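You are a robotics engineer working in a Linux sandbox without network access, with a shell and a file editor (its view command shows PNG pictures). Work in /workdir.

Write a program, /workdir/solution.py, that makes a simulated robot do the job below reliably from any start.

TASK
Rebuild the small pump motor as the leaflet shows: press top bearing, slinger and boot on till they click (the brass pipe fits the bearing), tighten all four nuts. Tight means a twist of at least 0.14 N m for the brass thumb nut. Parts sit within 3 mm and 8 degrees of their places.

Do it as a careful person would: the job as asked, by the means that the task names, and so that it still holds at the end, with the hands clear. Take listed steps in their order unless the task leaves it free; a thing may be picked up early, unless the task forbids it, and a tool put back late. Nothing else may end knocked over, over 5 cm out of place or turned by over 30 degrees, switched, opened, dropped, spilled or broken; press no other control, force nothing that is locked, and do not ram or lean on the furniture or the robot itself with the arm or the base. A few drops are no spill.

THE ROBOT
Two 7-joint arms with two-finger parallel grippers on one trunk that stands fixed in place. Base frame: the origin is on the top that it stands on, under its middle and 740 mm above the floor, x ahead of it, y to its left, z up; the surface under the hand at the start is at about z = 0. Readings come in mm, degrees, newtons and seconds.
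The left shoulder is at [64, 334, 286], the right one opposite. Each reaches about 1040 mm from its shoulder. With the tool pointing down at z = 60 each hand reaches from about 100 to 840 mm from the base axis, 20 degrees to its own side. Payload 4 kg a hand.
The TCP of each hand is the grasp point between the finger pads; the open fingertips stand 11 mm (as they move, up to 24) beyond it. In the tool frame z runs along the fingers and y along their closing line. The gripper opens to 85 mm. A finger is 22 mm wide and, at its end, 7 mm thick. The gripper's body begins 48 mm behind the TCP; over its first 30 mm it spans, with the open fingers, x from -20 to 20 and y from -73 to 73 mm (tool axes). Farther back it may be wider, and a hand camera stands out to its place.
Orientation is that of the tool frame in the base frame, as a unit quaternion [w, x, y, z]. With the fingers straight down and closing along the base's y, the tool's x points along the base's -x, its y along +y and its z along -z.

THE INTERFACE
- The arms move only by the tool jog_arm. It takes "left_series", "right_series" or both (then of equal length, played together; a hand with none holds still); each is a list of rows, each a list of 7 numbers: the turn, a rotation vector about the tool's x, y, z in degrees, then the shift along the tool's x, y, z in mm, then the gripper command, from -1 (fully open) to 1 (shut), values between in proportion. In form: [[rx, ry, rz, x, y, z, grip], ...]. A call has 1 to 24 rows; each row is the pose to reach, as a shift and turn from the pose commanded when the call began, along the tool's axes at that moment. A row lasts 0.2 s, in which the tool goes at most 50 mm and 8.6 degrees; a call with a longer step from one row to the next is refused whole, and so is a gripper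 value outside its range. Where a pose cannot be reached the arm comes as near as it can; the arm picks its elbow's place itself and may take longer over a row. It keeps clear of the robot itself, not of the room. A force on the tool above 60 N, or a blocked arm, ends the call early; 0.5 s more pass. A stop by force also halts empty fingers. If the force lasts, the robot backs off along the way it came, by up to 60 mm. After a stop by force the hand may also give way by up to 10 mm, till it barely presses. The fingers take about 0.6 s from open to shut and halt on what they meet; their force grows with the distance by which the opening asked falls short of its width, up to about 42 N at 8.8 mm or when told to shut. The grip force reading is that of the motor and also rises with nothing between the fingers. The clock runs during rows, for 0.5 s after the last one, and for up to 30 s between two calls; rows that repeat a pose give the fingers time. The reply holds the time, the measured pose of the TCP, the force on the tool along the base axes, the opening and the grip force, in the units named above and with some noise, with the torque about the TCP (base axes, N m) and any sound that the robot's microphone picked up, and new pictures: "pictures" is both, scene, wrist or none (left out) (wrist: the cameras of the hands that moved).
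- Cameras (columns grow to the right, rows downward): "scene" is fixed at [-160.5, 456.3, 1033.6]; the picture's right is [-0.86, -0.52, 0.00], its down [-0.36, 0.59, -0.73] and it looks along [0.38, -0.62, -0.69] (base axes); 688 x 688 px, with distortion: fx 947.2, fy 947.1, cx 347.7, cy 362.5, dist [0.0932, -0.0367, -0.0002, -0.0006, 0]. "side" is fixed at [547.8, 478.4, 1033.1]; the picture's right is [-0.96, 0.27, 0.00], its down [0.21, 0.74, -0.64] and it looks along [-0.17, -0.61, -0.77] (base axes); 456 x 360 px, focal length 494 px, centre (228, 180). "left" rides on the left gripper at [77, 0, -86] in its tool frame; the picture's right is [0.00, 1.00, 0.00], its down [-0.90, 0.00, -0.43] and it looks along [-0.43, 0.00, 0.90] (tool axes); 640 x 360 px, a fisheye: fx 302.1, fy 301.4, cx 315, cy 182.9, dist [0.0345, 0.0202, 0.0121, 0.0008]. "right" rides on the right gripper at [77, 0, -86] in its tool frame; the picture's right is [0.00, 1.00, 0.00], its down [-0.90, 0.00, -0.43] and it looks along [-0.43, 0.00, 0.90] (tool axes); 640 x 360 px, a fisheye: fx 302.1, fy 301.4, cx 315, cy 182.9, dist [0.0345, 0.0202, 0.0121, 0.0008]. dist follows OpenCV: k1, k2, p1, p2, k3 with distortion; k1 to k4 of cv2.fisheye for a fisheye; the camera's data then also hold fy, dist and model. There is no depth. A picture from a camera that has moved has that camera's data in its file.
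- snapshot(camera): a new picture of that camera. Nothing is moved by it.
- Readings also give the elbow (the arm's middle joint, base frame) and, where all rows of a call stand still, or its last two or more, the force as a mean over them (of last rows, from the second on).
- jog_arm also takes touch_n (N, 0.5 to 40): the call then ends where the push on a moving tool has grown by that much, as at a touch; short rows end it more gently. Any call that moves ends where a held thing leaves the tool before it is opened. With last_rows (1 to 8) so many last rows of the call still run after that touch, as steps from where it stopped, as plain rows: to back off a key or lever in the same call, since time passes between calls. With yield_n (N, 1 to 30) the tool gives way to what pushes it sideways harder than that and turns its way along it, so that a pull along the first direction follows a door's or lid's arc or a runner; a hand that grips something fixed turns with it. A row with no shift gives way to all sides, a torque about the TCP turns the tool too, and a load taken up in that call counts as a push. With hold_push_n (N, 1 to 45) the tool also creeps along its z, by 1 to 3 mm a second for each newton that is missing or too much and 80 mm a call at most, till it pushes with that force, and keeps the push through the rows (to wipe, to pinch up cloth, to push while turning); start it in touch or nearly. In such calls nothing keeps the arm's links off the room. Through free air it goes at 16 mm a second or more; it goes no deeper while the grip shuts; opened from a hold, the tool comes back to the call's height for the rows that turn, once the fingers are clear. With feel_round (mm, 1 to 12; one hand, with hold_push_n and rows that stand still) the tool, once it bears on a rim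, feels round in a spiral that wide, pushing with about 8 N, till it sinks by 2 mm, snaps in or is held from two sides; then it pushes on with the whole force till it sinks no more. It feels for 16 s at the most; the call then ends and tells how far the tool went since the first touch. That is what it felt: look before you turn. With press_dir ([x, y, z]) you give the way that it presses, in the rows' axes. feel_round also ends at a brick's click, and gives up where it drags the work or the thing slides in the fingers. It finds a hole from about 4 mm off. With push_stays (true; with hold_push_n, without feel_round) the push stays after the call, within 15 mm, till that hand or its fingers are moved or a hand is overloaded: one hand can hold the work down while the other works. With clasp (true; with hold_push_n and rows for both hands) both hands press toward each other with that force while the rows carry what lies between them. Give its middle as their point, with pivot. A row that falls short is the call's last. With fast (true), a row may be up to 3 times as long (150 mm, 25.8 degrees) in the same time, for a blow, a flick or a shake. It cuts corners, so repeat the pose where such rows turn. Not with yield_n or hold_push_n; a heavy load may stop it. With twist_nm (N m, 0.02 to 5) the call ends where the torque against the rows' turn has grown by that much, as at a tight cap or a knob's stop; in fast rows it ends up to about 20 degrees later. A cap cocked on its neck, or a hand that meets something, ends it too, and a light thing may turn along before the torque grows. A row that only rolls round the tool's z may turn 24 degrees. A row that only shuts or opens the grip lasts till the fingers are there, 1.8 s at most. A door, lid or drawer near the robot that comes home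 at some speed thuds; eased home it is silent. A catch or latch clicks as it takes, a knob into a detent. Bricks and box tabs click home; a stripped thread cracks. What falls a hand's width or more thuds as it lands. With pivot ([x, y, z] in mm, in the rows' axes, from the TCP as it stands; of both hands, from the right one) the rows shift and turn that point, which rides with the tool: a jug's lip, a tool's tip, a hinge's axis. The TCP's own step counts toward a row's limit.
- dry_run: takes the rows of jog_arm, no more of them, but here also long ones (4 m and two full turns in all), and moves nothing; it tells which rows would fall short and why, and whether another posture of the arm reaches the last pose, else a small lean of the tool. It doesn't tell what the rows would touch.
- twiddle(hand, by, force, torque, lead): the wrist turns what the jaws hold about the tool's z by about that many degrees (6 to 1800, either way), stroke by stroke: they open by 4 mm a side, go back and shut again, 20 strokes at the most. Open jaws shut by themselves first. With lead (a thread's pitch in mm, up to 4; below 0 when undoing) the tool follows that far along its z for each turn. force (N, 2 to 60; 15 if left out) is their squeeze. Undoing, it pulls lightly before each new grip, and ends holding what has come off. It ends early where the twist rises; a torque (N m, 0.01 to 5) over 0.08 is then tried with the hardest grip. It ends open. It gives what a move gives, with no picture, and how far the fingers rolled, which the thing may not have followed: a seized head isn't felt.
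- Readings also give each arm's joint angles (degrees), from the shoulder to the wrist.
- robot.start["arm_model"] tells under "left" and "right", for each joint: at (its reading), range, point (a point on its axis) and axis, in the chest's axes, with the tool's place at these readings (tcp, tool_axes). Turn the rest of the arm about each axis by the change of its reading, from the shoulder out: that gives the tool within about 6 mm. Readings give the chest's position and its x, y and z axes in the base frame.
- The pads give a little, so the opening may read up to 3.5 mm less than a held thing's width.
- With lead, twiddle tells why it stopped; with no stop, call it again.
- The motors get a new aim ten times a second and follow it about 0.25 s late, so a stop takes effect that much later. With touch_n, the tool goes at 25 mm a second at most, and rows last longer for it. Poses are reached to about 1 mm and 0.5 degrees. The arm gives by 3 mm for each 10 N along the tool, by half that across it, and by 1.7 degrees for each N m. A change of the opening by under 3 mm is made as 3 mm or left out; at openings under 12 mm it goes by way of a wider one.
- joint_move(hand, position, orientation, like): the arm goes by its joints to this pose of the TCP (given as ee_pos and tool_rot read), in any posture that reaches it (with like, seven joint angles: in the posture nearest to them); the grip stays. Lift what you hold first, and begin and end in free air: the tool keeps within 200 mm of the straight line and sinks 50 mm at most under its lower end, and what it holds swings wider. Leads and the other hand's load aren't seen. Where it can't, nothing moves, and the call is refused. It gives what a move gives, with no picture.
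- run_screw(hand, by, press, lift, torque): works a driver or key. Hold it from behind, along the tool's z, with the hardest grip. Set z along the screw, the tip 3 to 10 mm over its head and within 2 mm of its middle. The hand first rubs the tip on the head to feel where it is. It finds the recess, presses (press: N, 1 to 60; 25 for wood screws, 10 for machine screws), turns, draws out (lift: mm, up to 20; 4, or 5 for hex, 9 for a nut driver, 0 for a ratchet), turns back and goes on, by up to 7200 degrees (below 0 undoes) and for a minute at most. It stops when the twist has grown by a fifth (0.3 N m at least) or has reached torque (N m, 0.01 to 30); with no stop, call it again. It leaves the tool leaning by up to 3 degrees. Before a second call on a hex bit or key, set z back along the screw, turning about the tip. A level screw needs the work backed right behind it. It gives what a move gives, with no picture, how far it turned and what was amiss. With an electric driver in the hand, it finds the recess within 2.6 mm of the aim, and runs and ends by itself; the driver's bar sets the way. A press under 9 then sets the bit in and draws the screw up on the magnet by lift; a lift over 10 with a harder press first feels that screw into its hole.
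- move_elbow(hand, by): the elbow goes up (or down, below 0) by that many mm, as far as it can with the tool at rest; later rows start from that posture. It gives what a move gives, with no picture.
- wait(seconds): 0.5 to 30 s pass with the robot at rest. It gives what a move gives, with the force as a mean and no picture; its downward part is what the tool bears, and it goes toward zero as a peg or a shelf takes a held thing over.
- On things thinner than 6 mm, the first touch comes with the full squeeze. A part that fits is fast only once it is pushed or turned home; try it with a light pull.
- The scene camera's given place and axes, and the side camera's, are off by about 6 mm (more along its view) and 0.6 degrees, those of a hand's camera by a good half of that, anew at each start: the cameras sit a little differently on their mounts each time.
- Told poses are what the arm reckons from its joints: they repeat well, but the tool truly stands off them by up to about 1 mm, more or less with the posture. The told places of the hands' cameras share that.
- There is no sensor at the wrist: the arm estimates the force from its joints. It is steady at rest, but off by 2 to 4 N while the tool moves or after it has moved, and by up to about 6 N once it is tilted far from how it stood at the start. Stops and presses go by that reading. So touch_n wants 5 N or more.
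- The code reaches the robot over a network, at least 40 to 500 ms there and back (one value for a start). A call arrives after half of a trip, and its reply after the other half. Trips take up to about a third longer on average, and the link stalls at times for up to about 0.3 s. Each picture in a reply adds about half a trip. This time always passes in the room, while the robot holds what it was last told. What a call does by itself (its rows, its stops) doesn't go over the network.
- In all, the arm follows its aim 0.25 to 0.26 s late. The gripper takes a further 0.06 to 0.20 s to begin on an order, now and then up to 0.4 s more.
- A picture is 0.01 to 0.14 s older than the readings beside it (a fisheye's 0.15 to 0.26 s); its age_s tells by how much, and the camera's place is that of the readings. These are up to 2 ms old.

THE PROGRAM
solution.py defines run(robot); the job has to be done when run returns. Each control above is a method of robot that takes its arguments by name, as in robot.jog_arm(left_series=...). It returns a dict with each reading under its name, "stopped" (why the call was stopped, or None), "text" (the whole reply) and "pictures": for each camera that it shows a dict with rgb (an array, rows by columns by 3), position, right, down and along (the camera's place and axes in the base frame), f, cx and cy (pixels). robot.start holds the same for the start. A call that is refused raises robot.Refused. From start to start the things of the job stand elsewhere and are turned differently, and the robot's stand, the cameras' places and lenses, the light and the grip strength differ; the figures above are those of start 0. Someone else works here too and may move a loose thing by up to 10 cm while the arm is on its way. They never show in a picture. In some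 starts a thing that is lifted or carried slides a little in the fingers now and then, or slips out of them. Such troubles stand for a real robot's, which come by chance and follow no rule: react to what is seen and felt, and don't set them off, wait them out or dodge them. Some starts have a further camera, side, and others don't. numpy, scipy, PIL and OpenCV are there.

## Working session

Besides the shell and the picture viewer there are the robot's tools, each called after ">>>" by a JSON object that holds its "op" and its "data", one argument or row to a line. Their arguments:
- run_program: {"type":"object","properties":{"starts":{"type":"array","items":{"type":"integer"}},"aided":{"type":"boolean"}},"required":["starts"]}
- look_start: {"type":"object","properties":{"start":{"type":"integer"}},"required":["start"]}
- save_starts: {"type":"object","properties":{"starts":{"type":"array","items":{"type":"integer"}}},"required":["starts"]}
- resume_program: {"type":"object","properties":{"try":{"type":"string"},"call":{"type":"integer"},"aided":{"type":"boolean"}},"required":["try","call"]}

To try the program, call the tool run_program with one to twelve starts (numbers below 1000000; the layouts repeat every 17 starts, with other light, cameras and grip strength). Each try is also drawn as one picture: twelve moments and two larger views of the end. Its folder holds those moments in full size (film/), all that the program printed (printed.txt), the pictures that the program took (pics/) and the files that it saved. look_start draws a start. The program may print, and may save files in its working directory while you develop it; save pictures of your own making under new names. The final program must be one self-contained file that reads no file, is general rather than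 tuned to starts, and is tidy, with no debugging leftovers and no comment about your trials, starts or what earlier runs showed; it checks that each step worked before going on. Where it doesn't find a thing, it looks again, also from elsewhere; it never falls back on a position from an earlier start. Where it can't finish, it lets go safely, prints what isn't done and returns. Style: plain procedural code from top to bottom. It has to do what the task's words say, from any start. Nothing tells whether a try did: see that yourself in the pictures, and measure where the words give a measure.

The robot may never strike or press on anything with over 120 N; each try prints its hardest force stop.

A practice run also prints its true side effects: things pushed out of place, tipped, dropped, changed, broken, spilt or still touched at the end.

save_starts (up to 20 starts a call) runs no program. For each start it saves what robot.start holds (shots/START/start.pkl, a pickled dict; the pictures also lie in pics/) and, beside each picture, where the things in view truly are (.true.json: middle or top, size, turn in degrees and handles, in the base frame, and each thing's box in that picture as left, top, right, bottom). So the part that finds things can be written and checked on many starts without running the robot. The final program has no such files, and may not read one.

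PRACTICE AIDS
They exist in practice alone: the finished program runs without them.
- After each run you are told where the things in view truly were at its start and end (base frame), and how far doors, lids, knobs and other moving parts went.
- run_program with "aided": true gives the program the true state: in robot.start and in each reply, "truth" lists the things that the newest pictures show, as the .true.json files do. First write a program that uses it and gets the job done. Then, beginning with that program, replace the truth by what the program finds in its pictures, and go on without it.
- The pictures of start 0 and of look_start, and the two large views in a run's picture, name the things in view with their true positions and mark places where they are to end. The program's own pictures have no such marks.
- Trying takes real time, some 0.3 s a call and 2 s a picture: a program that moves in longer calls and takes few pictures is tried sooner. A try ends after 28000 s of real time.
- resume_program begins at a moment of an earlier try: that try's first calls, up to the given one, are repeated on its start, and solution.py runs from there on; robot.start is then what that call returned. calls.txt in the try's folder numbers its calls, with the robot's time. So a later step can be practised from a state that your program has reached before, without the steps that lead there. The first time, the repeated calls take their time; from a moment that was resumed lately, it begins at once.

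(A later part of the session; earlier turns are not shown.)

```bash
cd /workdir; cat dev/src/10_head.py dev/src/12_dbg.py dev/src/15_parts.py dev/src/20_geom.py dev/src/25_hand.py dev/src/30_edges.py
```

```text
"""Rebuilds the small pump motor on its jig, in the order of the leaflet.

The right hand does the work and finds everything with its own camera; the left hand is parked.
Lengths are in mm and angles in degrees. A hand pose is [x, y, z, heading, lean]: the heading is
the direction in which the hand's camera sticks out, the lean tips the wrist toward that side.
"""
import functools
import heapq
import itertools
import math
from types import SimpleNamespace

import cv2
import numpy as np
from scipy.spatial.transform import Rotation

# What is known about the robot and the bench while the program runs.
S = SimpleNamespace()

import time, pickle, base64, zlib
np.set_printoptions(suppress=True, precision=1, linewidth=200)
T0 = time.time(); LOG = open('log.txt', 'w'); CALLS = [0]; PICS = [0]; TAG = ['']
def log(*a):
    print('[%d %.0f/%.0f]' % (CALLS[0], S.reply.get('time_s', 0), time.time() - T0), *[round(float(x), 2) if isinstance(x, (float, np.floating)) else x for x in a], file=LOG, flush=True)
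def note(control, arguments):
    CALLS[0] += 1; r = S.reply
    extra = [k + (': %s' % (v,) if v is not None and v is not True else '') for k, v in r.items() if not k.startswith(('left_', 'right_', 'chest', 'text', 'time_s', 'pictures', 'stopped', 'truth', 'arm_model', 'right joints'))]
    extra += ['TEXT ' + l for l in r.get('text', '').splitlines() if l.strip() and not l.startswith(('left_', 'right_', 'chest', 'time_s', 'right joints', 'left joints', 'stopped')) and not any(l[:12] in e for e in extra)]
    opts = {k: v for k, v in arguments.items() if k not in ('right_series', 'left_series', 'pictures', 'position', 'orientation', 'like', 'hand')}
    if 'right_ee_pos' in r:
        log('   ', control[:5], opts or '', np.r_[tool()[0], here()[3:]], 'w', r['right_width'], 'F', np.array(r['right_ft_force']), (r['stopped'] or '').replace('the force on the tool changed by as much as was asked','TOUCH').replace('(right hand)','').split('; the commanded')[0], *extra)
    else: log('   ', control, opts, *extra)
def keep(picture):
    PICS[0] += 1; tcp, R = tool()
    pickle.dump(dict(picture, tcp=tcp, R=R, width=opening(), tag=TAG[0], mount=S.mount, held=S.held, jig=getattr(S, 'jig', None), jig_yaw=getattr(S, 'jig_yaw', 0)), open('p%03d.pkl' % PICS[0], 'wb'))
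    log('    picture', PICS[0], TAG[0])
def checkpoint(step):
    TAG[0] = str(step)
    pickle.dump({k: v for k, v in vars(S).items() if k not in ('robot', 'reply', 'dbg', 'cams')}, open('state_%s.pkl' % step, 'wb'))
    log('=== step', step, 'after call', CALLS[0])

# The jig, in its own frame: x points away from its label, z up from the bench.
STUDS = [(35.35, 35.35), (35.35, -35.35), (-35.35, -35.35), (-35.35, 35.35)]
STUD_TOP = 128.8
CUP = (0., 80.3)

# Colours relative to the green mat: the logs of brightness, red over green and blue over green,
# and how far each may stray.
COLOURS = {
    'mat': ((-0.3, 0, 0), (0.7, 0.05, 0.05)),
    'glare': ((0.5, 0.15, 0), (0.25, 0.08, 0.2)),
    'steel': ((-0.2, 0.15, 0.07), (0.7, 0.07, 0.07)),
    'cream': ((0.1, 0.18, 0.03), (0.4, 0.07, 0.07)),
    'black': ((-1.2, 0.09, 0.05), (0.7, 0.15, 0.15)),
    'red': ((-0.6, 1, 0.2), (0.9, 0.5, 0.14)),
    'copper': ((-1.1, 0.75, -0.4), (0.8, 0.3, 0.25)),
    'brass': ((-0.2, 0.27, -0.55), (0.8, 0.15, 0.35)),
    'blue': ((-0.2, -0.33, 0.32), (0.9, 0.2, 0.12)),
    'orange': ((0, 0.58, -0.8), (0.6, 0.25, 0.6)),
}

# The parts as upright tubes (inner radius, outer radius, foot, top, colour); the first is the plainest.
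SHAPES = {
    'spring': [(11.8, 14.5, 2, 5.5, 'steel')],
    'bearing': [(8, 12.4, 0, 9, 'red'), (5, 8, 0, 9, None), (12.4, 15, 0, 9, None)],
    'stator': [(22, 32, 10, 63, 'copper'), (38.3, 41, 0, 80, 'black')],
    'rotor': [(0, 16.9, 48.5, 51, 'steel'), (12.7, 16.9, 48.5, 51, None), (0, 18.3, 21, 48.5, None),
              (0, 4.8, 0, 126, None), (0, 3.5, 126, 138, None)],
    'fan': [(8.8, 30, 8.5, 10.5, 'cream'), (5, 8.8, 0, 28, 'cream')],
    'sleeve': [(5.3, 7.8, 0, 12, 'brass')],
    'bell': [(20, 41.3, 4, 12, 'steel'), (6.6, 20, 12, 32, 'steel')],
    'spacer': [(2.9, 7, 0, 10, 'black')],
    'nut': [(2.5, 10.7, 4, 13, 'brass')],
    'slinger': [(5, 8.5, 0, 11.4, 'blue'), (8.5, 12.5, 0, 2, 'blue')],
    'capacitor': [(0, 12.5, 0, 55, 'cream')],
    'boot': [(0, 13, 20, 22.4, 'orange'), (0, 15.3, 0, 20, None)],
    'pipe': [(5.6, 10.4, 58, 64, 'brass'), (5.6, 7.6, 0, 58, None)],
}
COUNTS = {'bearing': 2, 'spacer': 4, 'nut': 4}

# Where each part is held: its radius there, the fingertips' height, and the height of what lies under them.
GRIPS = {
    'spring': (14.5, 3, 0), 'bearing': (15, 4, 0), 'stator': (41, 56, 0), 'rotor': (5, 102, 49),
    'fan': (8.8, 21.5, 19.5), 'sleeve': (7.8, 3, 0), 'bell': (20, 20, 15), 'spacer': (7, 2.5, 0),
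    'nut': (10.7, 4.5, 0), 'slinger': (8.5, 3.5, 2), 'capacitor': (12.5, 36, 0), 'boot': (15.3, 6, 0),
    'pipe': (10.2, 48, 0),
}

# ---------------------------------------------------------------- geometry and cameras

def wrap(angle, period=360):
    return (angle + period / 2) % period - period / 2


def unit(angle):
    return np.array([math.cos(math.radians(angle)), math.sin(math.radians(angle))])


def bearing_of(v):
    return math.degrees(math.atan2(v[1], v[0]))


def turn_about(axis, angle):
    x, y, z = axis
    k = np.array([[0, -z, y], [z, 0, -x], [-y, x, 0]])
    return np.eye(3) + math.sin(math.radians(angle)) * k + (1 - math.cos(math.radians(angle))) * k @ k


def turn_between(axes, other):
    return Rotation.from_matrix(axes.T @ other).as_rotvec(degrees=True)


def spin(angle):
    return turn_about((0, 0, 1), angle)


def tool_axes(heading, lean):
    return spin(heading) @ turn_about((0, 1, 0), lean) @ np.diag([1., -1, -1])


def disc_grid(radius, step):
    g = np.arange(-round(radius / step), round(radius / step) + 1) * step
    points = np.stack(np.meshgrid(g, g, [0.]), -1).reshape(-1, 3)
    return points[np.linalg.norm(points, axis=1) <= radius + 1e-6]


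def project(cam, points):
    """The pixels at which points of the base frame show."""
    v = (np.asarray(points, float) - cam.eye) @ cam.axes.T
    k, r = cam.dist, np.hypot(v[..., 0], v[..., 1]) + 1e-9
    if cam.fisheye:
        t = np.minimum(np.arctan2(r, v[..., 2]), 1.5)
        t2 = t * t
        t = t * (1 + t2 * (k[0] + t2 * (k[1] + t2 * (k[2] + t2 * k[3]))))
    else:
        t = r / np.maximum(v[..., 2], 1e-3)
        t2 = np.minimum(t * t, 1)
        t = t * (1 + t2 * (k[0] + t2 * k[1]))
    return cam.centre + cam.focal * v[..., :2] * (t / r)[..., None]


def sample(image, pixels):
    """The image at these pixels; zero outside of it."""
    flat = np.asarray(pixels, np.float32).reshape(-1, 2)
    padded = np.zeros((-(-len(flat) // 256) * 256 or 256, 2), np.float32)
    padded[:len(flat)] = flat
    values = cv2.remap(image, padded.reshape(-1, 256, 2), None, cv2.INTER_LINEAR)
    return values.reshape(len(padded), -1)[:len(flat)].reshape(pixels.shape[:-1] + image.shape[2:])


def mounted(cam, mount):
    """The camera with its mount's error (a shift and a turn in its own axes) taken out."""
    out = SimpleNamespace(**vars(cam))
    out.eye = cam.told_eye + mount[:3] @ cam.told_axes
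    out.axes = Rotation.from_rotvec(mount[3:6], degrees=True).as_matrix() @ cam.told_axes
    return out


def read_picture(picture):
    """A picture with its camera, its edge directions and its colours relative to the green mat."""
    u, _, vt = np.linalg.svd(np.array([picture['right'], picture['down'], picture['along']], float))
    cam = SimpleNamespace(
        told_eye=np.array(picture['position'], float), told_axes=u @ vt,
        focal=np.array([picture['f'], picture.get('fy', picture['f'])]),
        centre=np.array([picture['cx'], picture['cy']]), dist=picture.get('dist', [0] * 5),
        fisheye=picture.get('model') == 'fisheye',
        likes={}, image=cv2.GaussianBlur(np.asarray(picture['rgb'], np.float32), (0, 0), 0.6))
    cam.rgb = picture['rgb']  #DBG
    cam.clear = np.zeros(cam.image.shape[:2], np.float32)
    cam.clear[3:-3, 3:-3] = 1
    logs = np.log(cam.image + 4)
    cam.image = np.sqrt(128 * cam.image + 500) * 2
    cam.image += cv2.GaussianBlur(cam.image - cam.image.mean(2, keepdims=True), (0, 0), 0.7) * 1.5
    dx, dy = (cv2.Sobel(cam.image, -1, a, 1 - a, scale=1 / 8) for a in (1, 0))
    cam.tensor = np.dstack([(dx * dx).sum(2), (dx * dy).sum(2), (dy * dy).sum(2)])
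    tone = np.dstack([logs[..., 1], logs[..., 0] - logs[..., 1], logs[..., 2] - logs[..., 1]])
    some = tone[::3, ::3].reshape(-1, 3)
    green = some[(some[:, 1] + some[:, 2] < -0.2) & (some[:, 1:].max(1) < -0.02) & (some[:, 0] > 3.8)]
    cam.tone = tone - (np.median(green, 0) if len(green) > 200 else np.float32([4.9, -0.16, -0.14]))
    return mounted(cam, np.zeros(6))


# ---------------------------------------------------------------- the shape of the hand

def fingertip(width):
    """How far the fingertips stand beyond the TCP at this opening."""
    return math.sqrt(57.15 ** 2 - (width / 2 - 5.3) ** 2) - 32.7


def finger_boxes(width):
    """Boxes (x, y and z ranges in the tool frame) round the finger on the +y side."""
    t, h = fingertip(width), width / 2
    return [(-11, 11, h, h + 7.5, t - 10, t), (-11, 11, h, h + 10, t - 22, t - 10),
            (-11, 11, h, h + 13, t - 38, t - 22), (-20, 20, h - 3, h + 26, t - 50, t - 38),
            (-20, 20, h / 2, h + 31, t - 75, t - 50)]


def box_points(box, step):
    sides = [np.linspace(box[i], box[i + 1], math.ceil((box[i + 1] - box[i]) / step) + 1) for i in (0, 2, 4)]
    return np.stack(np.meshgrid(*sides), -1).reshape(-1, 3)


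def blank_out(cam, points):
    """Marks what lies behind these points (a convex body) as unseen."""
    hull = cv2.convexHull(np.clip(project(cam, points), -2000, 2000).round().astype(np.int32))
    cv2.fillConvexPoly(cam.clear, hull, 0)
    cv2.polylines(cam.clear, [hull], True, 0, 2)


def hand_view(picture, tcp, axes, width):
    """A picture of the hand's camera, with the fingers blanked out."""
    cam = mounted(read_picture(picture), S.mount)
    cam.tcp, cam.tool = tcp, axes
    for box in finger_boxes(width):
        for side in (1, -1):
            blank_out(cam, box_points(box, 20) * [1, side, 1] @ axes.T + tcp)
    return cam

# ---------------------------------------------------------------- fitting outlines to edges

def circle(x, y, z, r, count=None):
    """Points on a level circle, each followed by its tangent."""
    count = count or int(np.clip(4 * r, 20, 64))
    a = (np.arange(count) + 0.5) * 2 * np.pi / count
    return np.stack([x + r * np.cos(a), y + r * np.sin(a), z + 0 * a, -np.sin(a), np.cos(a), 0 * a], 1)


def segment(a, b, count):
    a, b = np.array(a, float), np.array(b, float)
    along = a + (b - a) * (np.arange(count)[:, None] + 0.5) / count
    return np.hstack([along, np.tile((b - a) / np.linalg.norm(b - a), (count, 1))])


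def flanks(x, y, r, z0, z1, eye):
    """The two upright lines that bound a cylinder as it is seen from the eye."""
    d = eye[:2] - [x, y]
    if np.linalg.norm(d) < r + 20:
        return np.zeros((0, 6))
    half = math.degrees(math.acos(r / np.linalg.norm(d)))
    feet = [[x, y] + r * unit(bearing_of(d) + side * half) for side in (1, -1)]
    return np.vstack([segment([*p, z0], [*p, z1], max(1, int((z1 - z0) / 3))) for p in feet])


def placed(edges, origin, axes):
    return np.hstack([edges[:, :3] @ axes.T + origin, edges[:, 3:] @ axes.T])


def hidden(points, eye, tubes, slack=0.35):
    """Which points lie behind tubes (inner radius, outer radius, foot, top) about the z axis."""
    d, out = eye - points, np.zeros(len(points), bool)
    d[:, 2] = np.maximum(d[:, 2], 1e-3)
    nearest = -(points[:, :2] * d[:, :2]).sum(1) / ((d[:, :2] ** 2).sum(1) + 1e-9)
    for inner, outer, z0, z1 in tubes:
        t0 = np.maximum((z0 + slack - points[:, 2]) / d[:, 2], 0)
        t1 = np.minimum((z1 - slack - points[:, 2]) / d[:, 2], 1)
        r = [np.linalg.norm(points[:, :2] + t[:, None] * d[:, :2], axis=1)
             for t in (t0, t1, np.clip(nearest, t0, np.maximum(t0, t1)))]
        out |= (t1 > t0) & (r[2] < outer - slack) & (np.maximum(r[0], r[1]) > (inner + slack if inner else -1))
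    return out


def in_view(cam, edges):
    return edges[sample(cam.clear, project(cam, edges[:, :3])) > 0.9]


def pixels_and_normals(cam, edges):
    pixels = project(cam, edges[:, :3])
    t = project(cam, edges[:, :3] + 0.1 * edges[:, 3:]) - pixels
    t /= np.linalg.norm(t, axis=1, keepdims=True) + 1e-9
    return pixels, np.stack([t[:, 1], -t[:, 0]], 1)


def shifted(cam, image, points, shifts):
    """The image at these points, for each small shift of them."""
    pixels = project(cam, points)
    slope = np.stack([project(cam, points + e) - pixels for e in np.eye(3)], -1)
    return sample(image, pixels + np.einsum('pij,sj->spi', slope, shifts))


def edge_score(cam, edges, shifts):
    """For each shift of the outline, how well it lies on edges of its own direction (up to 1)."""
    if not len(edges):
        return np.zeros(len(shifts))
    n, t = pixels_and_normals(cam, edges)[1], shifted(cam, cam.tensor, edges[:, :3], shifts)
    across = t[..., 0] * n[:, 0] ** 2 + 2 * t[..., 1] * n[:, 0] * n[:, 1] + t[..., 2] * n[:, 1] ** 2
    g = np.sqrt(np.maximum(across, 0)) - np.sqrt(np.maximum(t[..., 0] + t[..., 2] - across, 0))
    return (g / (np.abs(g) + 12)).mean(1)


def nearest_edges(cam, pixels, normals, reach):
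    """The strongest edge near each pixel along its normal: where it lies, and its weight."""
    s = np.arange(-math.ceil(2 * reach) - 3, math.ceil(2 * reach) + 4) * 0.5
    tangents = np.stack([-normals[:, 1], normals[:, 0]], 1)
    profile = sum(sample(cam.image, (pixels + k * tangents)[:, None] + s[:, None] * normals[:, None])
                  for k in (-1, 0, 1)) / 3
    g, s = np.linalg.norm(profile[:, 3:] - profile[:, :-3], axis=2), s[2:-3] + 0.25
    peaks = g[:, 1:-1] * (g[:, 1:-1] >= np.maximum(g[:, :-2], g[:, 2:]))
    i, rows = np.argmax(peaks * np.exp(-0.5 * (1.5 * s / reach) ** 2), 1), np.arange(len(g))
    a, b, c = g[rows, i], g[rows, i + 1], g[rows, i + 2]
    offset = s[i] + 0.25 * np.clip((a - c) / np.minimum(a - 2 * b + c, -1e-6), -1, 1)
    return pixels + offset[:, None] * normals, np.clip((peaks[rows, i] - 4) / 16, 0, 1)


def fit_edges(model, start, spread, reaches=(2.5, 2, 1.5), prior=None):
    """Fits model(x), a list of (camera, outline), to the pictures.

    Returns x and the share of the outline that lies on an edge.
    """
    x, spread = np.array(start, float), np.array(spread, float)
    prior = x.copy() if prior is None else np.array(prior, float)
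    if sum(len(edges) for _, edges in model(x)) < 8:
        return x, 0.
    for reach in reaches:
        found = []
        for cam, edges in model(x):
            pixels, normals = pixels_and_normals(cam, edges)
            found.append((normals, *nearest_edges(cam, pixels, normals, reach)))

        def misfit(x):
            return np.concatenate([((project(cam, edges[:, :3]) - at) * normals).sum(1)
                                   for (cam, edges), (normals, at, _) in zip(model(x), found)])

        strength, r0 = np.concatenate([f[2] for f in found]), misfit(x)
        slope = np.stack([(misfit(x + 0.01 * e) - r0) / 0.01 for e in np.eye(len(x))], 1)
        step = np.zeros(len(x))
        for k in range(6):
            w = strength / (1 + ((r0 + slope @ step) / max(0.4, reach / (2 + k))) ** 2)
            normal = slope.T @ (w[:, None] * slope) + np.diag(spread ** -2)
            step = -np.linalg.solve(normal, slope.T @ (w * r0) + (x - prior) / spread ** 2)
        x = x + step
    S.dbg = (model(x), found, np.sqrt(np.diag(np.linalg.inv(normal))))  #DBG
    return x, float(np.mean((np.abs(r0 + slope @ step) < 0.7) & (strength > 0.2)))
```

```bash
cd /workdir; cat dev/src/35_jig.py dev/src/40_find.py dev/src/45_room.py
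```

```text
# ---------------------------------------------------------------- the jig

def jig_outline(eye):
    """The edges of the bare jig that show from the eye, in the jig's frame."""
    edges = [segment((x, -45, 8), (x, 45, 8), 24) for x in (-64.1, -52.5)]
    edges += [circle(0, 0, 26.9, 15.25), circle(0, 0, 26.9, 19.6)]
    if eye[0] < 65:
        edges.append(segment((65.1, -58, 8), (65.1, 58, 8), 24))
    for side in (1, -1):
        edges.append(segment((-64, 45.1 * side, 8), (-52.5, 45.1 * side, 8), 5))
        edges += [circle(58 * end, 54 * side, 11.1, 3.85, 10) for end in (1, -1)]
        if eye[1] * side < 62:
            edges.append(segment((-60, 61.8 * side, 8), (60, 61.8 * side, 8), 24))
    edges += [stud_outline(x, y, 70, eye) for x, y in STUDS]
    return np.vstack(edges)


def stud_outline(x, y, foot, eye):
    tip = circle(x, y, STUD_TOP, 2.35, 16)
    away = (tip[:, :2] - [x, y]) @ unit(bearing_of([x, y] - eye[:2])) > 0.3
    return np.vstack([tip[away], flanks(x, y, 2.35, foot, STUD_TOP - 1, eye)])


def rough_jig(cams):
    """Looks for a blue square with a grey middle in green surroundings. Returns its place or None."""
    x, y = np.meshgrid(np.arange(100, 700, 3.), np.arange(-600, 400, 3.), indexing='ij')
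    a, b = np.meshgrid(np.arange(-90, 91, 3.), np.arange(-90, 91, 3.))
    r, m = np.hypot(a, b), np.maximum(abs(a), abs(b))
    score = 0
    for cam in cams:
        pixels = project(cam, np.dstack([x, y, 0 * x + 8]))
        tone, seen = sample(cam.tone, pixels), sample(cam.clear, pixels)
        blue = seen * (tone[..., 2] > 0.25) * (tone[..., 2] - tone[..., 1] > 0.35)
        green = seen * (np.abs(tone[..., 1:]).max(2) < 0.1)
        score = score + cv2.filter2D(blue, -1, ((m < 60) & (r > 44)) * 1. - (r < 38) - (m > 70))
        score = score + cv2.filter2D(green, -1, (m > 70) * 0.15 - (m < 60) * 0.5)
    best = np.unravel_index(score.argmax(), score.shape)
    log('rough jig', x[best], y[best], score[best])
    return np.array([x[best], y[best]]) if score[best] > 500 else None


def calibrate(cams, rough):
    """Fits the camera's mount and the jig's pose to views of the jig. Returns them and the fit's quality."""
    origin, shifts, outlines, found = np.array([*rough, 0]), disc_grid(22, 1), [], []
    for cam in cams:
        flat = jig_outline(cam.eye - origin)
        flat = flat[flat[:, 2] < 12]
        yaws = [np.median([f[1] for f in found])] if found else np.arange(-9, 10, 1.5)
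        scores = np.array([edge_score(cam, in_view(cam, placed(flat, origin, spin(a))), shifts) for a in yaws])
        i, j = np.unravel_index(scores.argmax(), scores.shape)
        found.append((origin + shifts[j], yaws[i]))
    slope = np.vstack([np.hstack([np.eye(2), -cam.told_axes[:, :2].T]) for cam in cams])
    guess = np.linalg.solve(slope.T @ slope + np.diag([0, 0, 0.01, 0.01, 0.01]),
                            slope.T @ np.concatenate([f[0][:2] for f in found]))
    origin, axes = np.array([*guess[:2], 0]), spin(found[0][1])
    for cam in cams:
        cam = mounted(cam, np.array([*guess[2:], 0, 0, 0]))
        edges = in_view(cam, placed(jig_outline((cam.eye - origin) @ axes), origin, axes))
        outlines.append(placed(edges, -origin @ axes, axes.T))

    def model(x):
        return [(mounted(cam, x[:6]), placed(edges, x[6:9], spin(x[9]))) for cam, edges in zip(cams, outlines)]

    start = np.array([*guess[2:], 0, 0, 0, *origin, found[0][1]])
    x, quality = fit_edges(model, start, [4, 4, 4, 0.4, 0.4, 0.4, 9, 9, 0.3, 3], (4, 3, 2.5, 2, 1.5, 1.5),
                           prior=np.r_[np.zeros(6), start[6:]])
    log('calibration', x, quality)
    return x[:6], x[6:9], x[9], quality


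# ---------------------------------------------------------------- finding the parts

def likeness(cam, colour):
    """How much each pixel looks like that colour (0 to 1)."""
    if colour not in cam.likes:
        middle, spread = np.float32(COLOURS[colour])
        like = 1 / (1 + (((cam.tone - middle) / spread) ** 2).sum(-1) ** 2 / 4)
        cam.likes[colour] = np.maximum(like, 0.6 * likeness(cam, 'glare')) if colour == 'brass' else like
    return cam.likes[colour]


def radius_of(kind):
    return max(tube[1] for tube in SHAPES[kind])


def reach_of(kind):
    return 58 if kind == 'bell' else radius_of(kind)


def height_of(kind):
    return max(tube[3] for tube in SHAPES[kind])


def part_outline(kind, eye):
    """The edges of a part that show from the eye, in the part's frame."""
    tubes = [tube[:4] for tube in SHAPES[kind]]
    rims = {(r, z1) for inner, outer, _, z1 in tubes for r in (inner, outer) if r}
    edges = [circle(0, 0, z, r) for r, z in sorted(rims)]
    edges += [flanks(0, 0, outer, z0, z1, eye) for _, outer, z0, z1 in tubes if z1 - z0 > 15]
    edges = np.vstack(edges)
    return edges[~hidden(edges[:, :3], eye, tubes)]


def colour_score(cam, kind, origin, shifts):
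    """For each shift, how well the part's faces and the ground round it have the colours they should."""
    tubes, eye, scores = [tube[:4] for tube in SHAPES[kind]], cam.eye - origin, []
    faces = [([inner + share * (outer - inner) for share in (0.3, 0.7)], z1, colour)
             for inner, outer, _, z1, colour in SHAPES[kind] if colour]
    ground = [radius_of(kind) + 3] + [7] * (kind == 'spring')
    for radii, z, colour in faces + [(ground, 0, 'mat')]:
        points = np.vstack([circle(0, 0, z, r, 24)[:, :3] for r in radii])
        points = in_view(cam, points[~hidden(points, eye, tubes)] + origin)
        scores.append(shifted(cam, likeness(cam, colour), points, shifts).mean(1) if len(points) else 0 * shifts[:, 0])
    return np.mean(scores[:-1], 0) * (0.4 + 0.6 * scores[-1])


def view_weight(cam, points):
    """How well the camera sees these points: best from near, from above and clear of the fingers."""
    d = cam.eye - points
    return sample(cam.clear, project(cam, points)) * (d[..., 2] / (d * d).sum(-1) * 300) ** 4


def best_views(cams, kind, xy, count=4):
    rim = circle(*xy, SHAPES[kind][0][3], SHAPES[kind][0][1], 12)[:, :3]
    weights = [view_weight(cam, rim).min() for cam in cams]
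    return [cams[i] for i in np.argsort(weights)[::-1][:count] if weights[i] > 0.1 * max(weights)]


def examine(cams, kind, xy):
    """Fits a part that stands on the bench near xy. Returns its place and how sure that is (0 to 1)."""
    origin, cams = np.array([*xy, S.bench]), best_views(cams, kind, xy)
    if not cams:
        return np.array(xy), 0.
    shifts = disc_grid(4 + radius_of(kind) / 5, 0.7)
    edges = np.mean([edge_score(cam, in_view(cam, placed(part_outline(kind, cam.eye - origin), origin, np.eye(3))), shifts)
                     for cam in cams], 0)
    colours = np.mean([colour_score(cam, kind, origin, shifts) for cam in cams], 0)
    scores = (edges + 0.2 * (kind == 'spring')) * colours
    S.why = (round(float(edges[scores.argmax()]), 2), round(float(colours[scores.argmax()]), 2), len(cams))  #DBG
    return (origin + shifts[scores.argmax()])[:2], float(scores.max())


def candidates(cams, kind, ground, count):
    """The cells of a ground grid where the part's plainest face has its colour, with the mat round it."""
    inner, outer, _, z, colour = SHAPES[kind][0]
    points, step, rim = ground + [0, 0, z], ground[1, 0, 0] - ground[0, 0, 0], radius_of(kind)
    total, weight = 0, 0.02
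    for cam in cams:
        w = view_weight(cam, points)[..., None] ** 0.5
        likes = np.dstack([likeness(cam, colour) * (1 - likeness(cam, 'mat')), likeness(cam, 'mat')])
        total, weight = total + w * sample(likes, project(cam, points)), weight + w
    g = np.arange(-round((rim + 8) / step), round((rim + 8) / step) + 1) * step
    r = np.hypot(*np.meshgrid(g, g))
    face, around = (r >= inner) & (r <= outer), (r > rim + 2) & (r <= rim + 8)
    likes = np.float32(total / weight)
    face, around = (cv2.filter2D(likes[..., i], -1, ring / ring.sum(), borderType=cv2.BORDER_CONSTANT)
                    for i, ring in enumerate((face, around)))
    score = face * around ** (2 if kind == 'spacer' else 1)
    peaks = np.argwhere((score >= cv2.dilate(score, np.ones((9, 9)))) & (score > 0.03))
    return [ground[i, j, :2] for i, j in sorted(peaks, key=lambda p: -score[p[0], p[1]])[:count]]


def ground_grid(low, high, step=2.):
    x, y = np.meshgrid(np.arange(low[0], high[0], step), np.arange(low[1], high[1], step), indexing='ij')
    return np.dstack([x, y, 0 * x + S.bench])


def find_parts(cams, wanted, ground, others=()):
    """The best match for each wanted kind of part, so that no two of them or of the others overlap."""
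    rivals = {'nut', 'sleeve'} if {'nut', 'sleeve'} & set(wanted) else set()
    matches = [(*examine(cams, kind, xy), kind) for kind in sorted(set(wanted) | rivals)
               for xy in candidates(cams, kind, ground, wanted.count(kind) + 20)]
    wanted, taken, found = list(wanted), list(others), []
    for xy, sure, kind in sorted(matches, key=lambda m: -m[1] - (radius_of(m[2]) > 25)):
        part = SimpleNamespace(kind=kind, xy=xy, sure=sure, yaw=0.)
        if sure < 0.16 or np.abs(xy - S.jig[:2]).max() < 62 or any(
                np.linalg.norm(xy - p.xy) < radius_of(kind) + reach_of(p.kind) - 6 for p in taken):
            continue
        taken.append(part)
        if kind in wanted:
            wanted.remove(kind)
            found.append(part)
    return found


def ear_outline(yaw):
    rims = [circle(*(50 * unit(yaw + 45 + 90 * i)), 12, r) for i in range(4) for r in (2.9, 7.3)]
    rims = np.vstack(rims)
    return rims[np.hypot(rims[:, 0], rims[:, 1]) > 46]


def pinpoint(cam, part):
    """Measures a part on the bench from close by. Returns whether it is still about where it was."""
    xy, sure = examine([cam], part.kind, part.xy)
    log('pinpoint', part.kind, xy - part.xy, sure, S.why)
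    if sure < 0.17:
        return False
    origin = np.array([*xy, S.bench])
    edges, yaw = part_outline(part.kind, cam.eye - origin), 0
    if part.kind == 'bell':
        yaw = max(range(90), key=lambda a: edge_score(
            cam, in_view(cam, placed(ear_outline(a), origin, np.eye(3))), disc_grid(1, 1)).max())
        edges = np.vstack([edges, ear_outline(yaw)])
    edges = placed(in_view(cam, placed(edges, origin, np.eye(3))), -origin, np.eye(3))
    x, share = fit_edges(lambda x: [(cam, placed(edges, origin + [x[0], x[1], 0], spin(x[2])))], [0, 0, 0],
                         [1, 1, 1 if part.kind == 'bell' else 0.01])
    log('   fit', x, share)
    part.xy = xy + x[:2]
    if part.kind == 'bell':
        part.yaw = yaw + x[2]
    return True


def nameplate(cams, xy):
    """Which way the stator's nameplate faces, by how much that is in doubt, and how well each side was seen."""
    angles = np.arange(360)
    normals = np.array([[*unit(a), 0] for a in angles])
    foot, contrast, weight = normals * 41.3 + [*xy, S.bench], 0, 1e-6
    for cam in cams:
        pixels = project(cam, foot + np.array([[[0, 0, z]] for z in (27, 33, 39, 45, 51, 67, 70, 73)]))
        light, d = sample(cam.tone, pixels)[..., 0], cam.eye - foot - [0, 0, 40]
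        facing = (d * normals).sum(1) / (d * d).sum(1) * 300
        w = np.maximum(facing - 0.12, 0) ** 2 * sample(cam.clear, pixels).min(0)
        contrast, weight = contrast + w * (np.median(light[:5], 0) - light[5:].mean(0)), weight + w
    seen = np.minimum(weight / 0.02, 1)
    evidence = seen * (np.clip(contrast / weight, 0, 0.6) - 0.3)
    scores = np.array([evidence[np.abs(wrap(angles - a)) <= 42].sum() for a in angles])
    likely = wrap(angles[scores > scores.max() - 0.6] - scores.argmax())
    return scores.argmax() + likely.mean(), np.ptp(likely) + 360 * (scores.max() < 4), seen

# ---------------------------------------------------------------- room for the hand

CELL = 2.
LEVELS = np.r_[0:160:5, 160:400:20]
BODY = [(-20, 20, 0, 68, -95, -48), (38, 99, 0, 18, -125, -81), (-58, -30, 0, 20, -118, -82), (35, 80, 0, 46, -170, -135)]


def map_bench(cams):
    """Maps the heights of all that isn't a loose part: what the mat was never seen through is solid."""
    ground = ground_grid(S.jig[:2] + [-480, -560], S.jig[:2] + [420, 340], CELL)
    bare = [cv2.morphologyEx(np.float32(likeness(cam, 'mat') > 0.5) * cam.clear, cv2.MORPH_OPEN, np.ones((3, 3)))
            for cam in cams]
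    heights = np.full(ground.shape[:2], 110, np.float32)
    for z in (80, 60, 45, 30, 20, 10, 1):
        for cam, mat in zip(cams, bare):
            heights[sample(mat, project(cam, ground + [0, 0, z])) > 0.5] = z - 1
    wall = np.argmax((heights == 0).sum(0) > 60)
    S.corner = ground[0, 0, :2]
    for part in S.loose:
        draw_disc(heights, part.xy, reach_of(part.kind) + 5, 0)
    x, y = np.moveaxis((ground - S.jig) @ spin(S.jig_yaw), 2, 0)[:2]
    heights[(abs(x) < 80) & (y > -75) & (y < 105)] = 0
    heights = cv2.morphologyEx(heights, cv2.MORPH_OPEN, np.ones((3, 3)))
    heights[(abs(x) < 65) & (abs(y) < 62)] = 11
    ahead = ground[:, 0, 0] > S.jig[0] + 120
    solid = heights[ahead] > 0
    heights[ahead] = solid * (np.cumsum(solid, 0) * CELL * 1.8 + 4)
    heights[:, :wall] = 999
    draw_disc(heights, S.base, 50, 999)
    S.heights, S.wall = heights, ground[0, wall, 1]


def draw_disc(heights, xy, radius, height):
    x, y = ((np.asarray(xy) - S.corner) / CELL * 16).round().astype(int).tolist()
    cv2.circle(heights, (y, x), int(radius / CELL * 16), float(height), -1, shift=4)


def free_room(but=None):
    """For each level, how far each cell is from anything that rises above it."""
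    heights = S.heights.copy()
    discs = [(p.xy, reach_of(p.kind), height_of(p.kind) + 8 * (p.kind == 'capacitor')) for p in S.loose if p is not but]
    discs += [(on_jig(*stud)[:2], S.stud_radius, STUD_TOP + 2) for stud in STUDS]
    discs += [(S.jig[:2], 42, S.body_top), (S.jig[:2], 6, S.shaft_top), (on_jig(*CUP)[:2], 16, S.cup_top)]
    for xy, radius, height in discs:
        disc = np.zeros_like(heights)
        draw_disc(disc, xy, radius, height)
        heights = np.maximum(heights, disc)
    return np.array([cv2.distanceTransform(np.uint8(heights <= level), cv2.DIST_L2, 5) for level in LEVELS]) * CELL - 1


def gap(room, points, below=3):
    """The least level distance from these points to anything that rises to within `below` of them."""
    level = np.maximum(np.searchsorted(LEVELS, points[:, 2] - S.bench - below, 'right') - 1, 0)
    cells = np.clip(((points[:, :2] - S.corner) / CELL).round().astype(int), 0, np.array(room.shape[1:]) - 1)
    return room[level, cells[:, 0], cells[:, 1]].min()


@functools.lru_cache(None)
def hand_points(width):
    """Points on the fingers, and on the rest of the hand and the wrist, in the tool frame."""
    fingers, body = (np.vstack([box_points(box, step) * [1, side, 1] for box in boxes for side in (1, -1)])
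                     for boxes, step in ((finger_boxes(width), 8), (BODY, 12)))
    wrist = [circle(0, 0, z, 38 if z > -170 else 45, 24)[:, :3] for z in range(-99, -340, -20)]
    return fingers, np.vstack([body, *wrist])


def hand_gap(room, tcp, axes, width):
    """How much room the hand has to spare; its body is given 4 mm more than its fingers."""
    fingers, body = (points @ axes.T + tcp for points in hand_points(round(width)))
    return min(gap(room, fingers), gap(room, body, 6) - 4, body[:, 2].min() - 12)


def on_jig(x, y, z=0):
    return S.jig + spin(S.jig_yaw) @ [x, y, z]
```

```bash
cd /workdir; cat dev/src/50_arm.py dev/src/55_survey.py
```

```text
# ---------------------------------------------------------------- moving the arm

class Trouble(Exception):
    """A step that could not be done."""


def call(control, **arguments):
    """Calls the robot, and keeps track of the pose that the hand is told to hold."""
    S.reply = {**{k: v for k, v in S.reply.items() if k.startswith(('left_', 'right_'))},
               **getattr(S.robot, control)(**arguments)}
    tcp, axes = tool()
    S.aim = np.where(np.abs(tcp - S.aim) > 1.5, tcp, S.aim)
    if np.linalg.norm(turn_between(axes, S.aim_axes)) > 1.5:
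        S.aim_axes = axes
    note(control, arguments)  #DBG
    if S.held and opening() < S.held.width - 2.5:
        kind, S.held = S.held.kind, None
        raise Trouble('the %s slipped out of the fingers' % kind)
    return S.reply


def tool(hand='right'):
    w, x, y, z = S.reply[hand + '_tool_rot']
    return np.array(S.reply[hand + '_ee_pos'], float), Rotation.from_quat([x, y, z, w]).as_matrix()


def here():
    heading = bearing_of([-S.aim_axes[1, 1], S.aim_axes[0, 1]])
    return np.array([*S.aim, heading, -math.degrees(math.asin(S.aim_axes[:2, 2] @ unit(heading)))])


def raised(pose, by):
    return pose + [0, 0, by, 0, 0]


def opening():
    return S.reply['right_width']


def arm_points(q):
    """The tool's place and axes, and each joint's place and axis, at these joint angles."""
    turn, shift, points, axes = np.eye(3), np.zeros(3), [], []
    for angle, rest, point, axis in zip(q, S.arm.at, S.arm.points, S.arm.axes):
        points.append(turn @ point + shift)
        axes.append(turn @ axis)
        step = turn_about(axis, angle - rest)
        turn, shift = turn @ step, turn @ (point - step @ point) + shift
    return turn @ S.arm.tcp + shift, turn @ S.arm.tool, np.array(points), np.array(axes)


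def posture(pose):
    """Joint angles that reach the pose with the elbow up and off the wall, or None."""
    goal = tool_axes(*pose[3:])
    side = bearing_of((pose[:3] - 310 * goal[:, 2])[:2] - S.base)
    q = np.array([side, 15, 0, 100, 0, 60, wrap(pose[3] - side)])
    for i in range(30):
        tcp, axes, points, joints = arm_points(q)
        error = np.r_[(pose[:3] - tcp) / 300, Rotation.from_matrix(goal @ axes.T).as_rotvec()]
        if np.abs(error).max() < 1e-3 and i > 8:
            return q if points[[3, 5], 1].min() > S.wall + 62 else None
        slope = np.vstack([np.cross(joints, tcp - points).T / 300, joints.T])
        inverse = slope.T @ np.linalg.inv(slope @ slope.T + 1e-3 * np.eye(6))
        upright = np.radians(q) * [0, 0, -0.4 * (i < 8), 0, 0, 0, 0]
        step = inverse @ (error - slope @ upright) + upright
        q = np.clip(q + np.degrees(step) * min(1, 0.4 / np.abs(step).max()), *(S.arm.range + [2.5, -2.5]).T)
    return None


def jog(pose, step=40, hold=0, width=None, pictures='none', **options):
    """Moves straight to the pose and stays there for some rows. Returns why it was stopped, or None."""
    if width is not None:
        S.width = width
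    turn, shift = turn_between(S.aim_axes, tool_axes(*pose[3:])), (pose[:3] - S.aim) @ S.aim_axes
    turn *= np.linalg.norm(turn) > 0.5
    count = min(max(1, math.ceil(np.linalg.norm(shift) / step), math.ceil(np.linalg.norm(turn) / 8)), 24 - hold)
    rows = [[*(np.r_[turn, shift] * min(1, (i + 1) / count)).tolist(), float(np.clip(1 - S.width / 42.5, -1, 1))]
            for i in range(count + hold)]
    S.aim, S.aim_axes = pose[:3], S.aim_axes @ Rotation.from_rotvec(turn, degrees=True).as_matrix()
    return call('jog_arm', right_series=rows, pictures=pictures, **options)['stopped']


def look(pose, **options):
    """Goes to a pose close by and takes a picture there."""
    stopped = jog(pose, hold=2, pictures='wrist', **options)
    picture = call('snapshot', camera='right')['pictures'] if stopped else S.reply['pictures']
    keep(picture['right'])  #DBG
    return hand_view(picture['right'], *tool(), opening())


def joint_move(pose, q):
    S.aim, S.aim_axes = pose[:3], tool_axes(*pose[3:])
    x, y, z, w = Rotation.from_matrix(S.aim_axes).as_quat().tolist()
    call('joint_move', hand='right', position=pose[:3].tolist(), orientation=[w, x, y, z], like=q.tolist())


def grip(width):
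    jog(here(), width=width)


def load_points(tcp, axes):
    """Points round the foot and the top of the held part."""
    if not S.held:
        return np.array([tcp])
    rims = np.vstack([circle(0, 0, z, reach_of(S.held.kind), 12)[:, :3] for z in (0, height_of(S.held.kind))])
    return (rims @ S.held.axes.T + S.held.foot) @ axes.T + tcp


def way_is_clear(room, a, b, least):
    """Whether the arm has this much room while its joints go from angles a to angles b."""
    first, last = arm_points(a)[0], arm_points(b)[0]
    count = 2 + int(np.abs(b - a).max() / 2)
    for t in sorted(np.linspace(0, 1, count + 1), key=lambda t: t * count % 5):
        tcp, axes, points, _ = arm_points(a + (b - a) * t)
        low = tcp - [0, 0, 12 * min(1, 8 * t, 8 - 8 * t)]
        if (np.linalg.norm(tcp - first - (last - first) * t) > 170 or points[[3, 5], 1].min() < S.wall + 58
                or min(hand_gap(room, low, axes, opening()), gap(room, load_points(low, axes))) < least):
            return False
    return True


def find_route(room, goal, least):
    """The shortest clear route: straight up, by the joints through any stops, and straight down to the goal."""
    start, now = here(), np.array(S.reply['right_joint angles'])
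    hang = start[2] - min(load_points(*tool())[:, 2].min(), start[2] - 25)
    ups, downs = ([raised(pose, by) for by in sorted({max(0, z + hang - pose[2]) for z in (0, 60, 100, 140, 180, 220)})]
                  for pose in (start, goal))
    sides, vias = [bearing_of(pose[:2] - S.base) for pose in (start, goal)], []
    rolls = [wrap(pose[3] - side) for pose, side in zip((start, goal), sides)]
    for t, swing, reach, z in np.random.default_rng(0).random((40, 4)):
        side = np.interp(t, (0, 1), sides) + 50 * (swing - 0.5)
        vias.append(np.array([*(S.base + (250 + 250 * reach) * unit(side)), 110 + 150 * z + hang,
                              side + np.interp(t, (0, 1), rolls), 0]))
    poses = ups + downs + vias
    angles = functools.lru_cache(None)(lambda i: posture(poses[i]) if i else now)
    ends = range(len(ups), len(ups) + len(downs))
    queue, done = [((poses[i][2] - start[2]) / 5 + 10 * (i > 0), [i]) for i in range(len(ups))], set()
    while queue:
        cost, route = heapq.heappop(queue)
        i = route[-1]
        if i == -1:
            route[-1] = len(ups)
            return [(poses[k], angles(k)) for k in route]
        if i in done or angles(i) is None or len(route) > 1 and not way_is_clear(room, angles(route[-2]), angles(i), least):
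            continue
        done.add(i)
        if i in ends:
            heapq.heappush(queue, (cost, route + [-1]))
        for k in range(len(ups), len(poses)):
            extra = (poses[k][2] - goal[2]) / 5 + 10 * (k > ends[0]) if k in ends else 150 + k
            heapq.heappush(queue, (cost + extra + 1, route + [k]))
    return None


def travel(goal):
    """Goes to a pose in free air, clear of everything on the bench."""
    room = free_room()
    route = next(filter(None, (find_route(room, goal, least) for least in (15, 6))), None)
    log('travel', goal, route and [pose[:3].round().tolist() for pose, _ in route[:-1]])
    if not route:
        raise Trouble('no way leads to where the hand has to go')
    if route[0][0][2] > here()[2] + 1:
        jog(route[0][0])
    for pose, q in route[1:-1]:
        joint_move(pose, q)
    if here()[2] > goal[2] + 3:
        jog(goal)


def read_arm(start):
    model, chest = start['arm_model']['right'], np.array(start['chest position'])
    axes = np.array(model['axis'], float)
    S.arm = SimpleNamespace(
        at=model['at'], range=np.array(model['range'], float), points=np.array(model['point']) + chest,
        axes=axes / np.linalg.norm(axes, axis=1, keepdims=True), tcp=np.array(model['tcp']) + chest,
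        tool=np.array(model['tool_axes'], float).T)
    S.base = S.arm.points[0, :2]

# ---------------------------------------------------------------- looking the bench over

def park_left():
    """Swings the left hand round its shoulder, out of the right one's way."""
    tcp, axes = tool('left')
    shoulder = S.base * [1, -1]
    side, reach = bearing_of(tcp[:2] - shoulder), np.linalg.norm(tcp[:2] - shoulder)
    way = [[*(shoulder + (reach + (310 - reach) * t) * unit(side + (30 - side) * t)), tcp[2] + (380 - tcp[2]) * t]
           for t in np.linspace(0, 1, 21)[1:]]
    call('jog_arm', left_series=[[0, 0, 0, *((p - tcp) @ axes).tolist(), -1] for p in way], fast=True, pictures='none')


def view_from(pose):
    """Takes a picture from high over the bench, or returns None where the arm can't go there."""
    pose = np.array(pose, float)
    q = posture(pose)
    if q is None:
        return None
    if S.heights is None:
        joint_move(pose, q)
    else:
        if opening() < 80:
            grip(85)
        travel(pose)
    return look(pose)


def find_jig():
    """Finds the jig, and learns from views of it how the hand's camera sits on its mount."""
    rough = rough_jig([read_picture(picture) for picture in S.reply['pictures'].values()])
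    park_left()
    cams = []
    for y in (None, -250, 0, -450):
        if y is not None:
            cams.append(view_from([380, y, 380, 0, 0]))
            rough = rough_jig(cams + [read_picture(call('snapshot', camera='scene')['pictures']['scene'])])
        if rough is not None:
            first = 90 if S.reply['right_joint angles'][6] > 0 else -90
            views = [view_from([*rough, z, heading, 0]) for heading, z in ((first, 180), (0, 290), (-first, 180), (0, 180))]
            views = [cam for cam in views if cam]
            mount, S.jig, S.jig_yaw, quality = calibrate(views, rough)
            if quality > 0.45 and len(views) > 2:
                S.mount, S.bench = mount, S.jig[2]
                return [mounted(cam, mount) for cam in views]
    raise Trouble('the jig was not found')


def bench_ground():
    return ground_grid(S.jig[:2] + [-420, -490], S.jig[:2] + [190, 240])


def survey(cams):
    """Finds all the parts and maps what else is on the bench."""
    wanted = [kind for kind in SHAPES for _ in range(COUNTS.get(kind, 1))]
    for x, y in ((60, 30), (60, -150), (60, -330), (-130, -330), (-250, -350), (-130, -150), (-130, 30), (-220, 90)):
        if np.linalg.norm(S.jig[:2] + [x, y] - S.base) > 200:
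            cams += filter(None, [view_from([*(S.jig[:2] + [x, y]), 300, 0, 0])])
    S.loose = find_parts(cams, wanted, bench_ground())
    log('found', [(p.kind, p.xy.round().tolist(), round(p.sure, 2)) for p in S.loose])
    map_bench(cams)
    for part in S.loose:
        if part.kind == 'stator':
            part.yaw = nameplate(cams, part.xy)[0]
```

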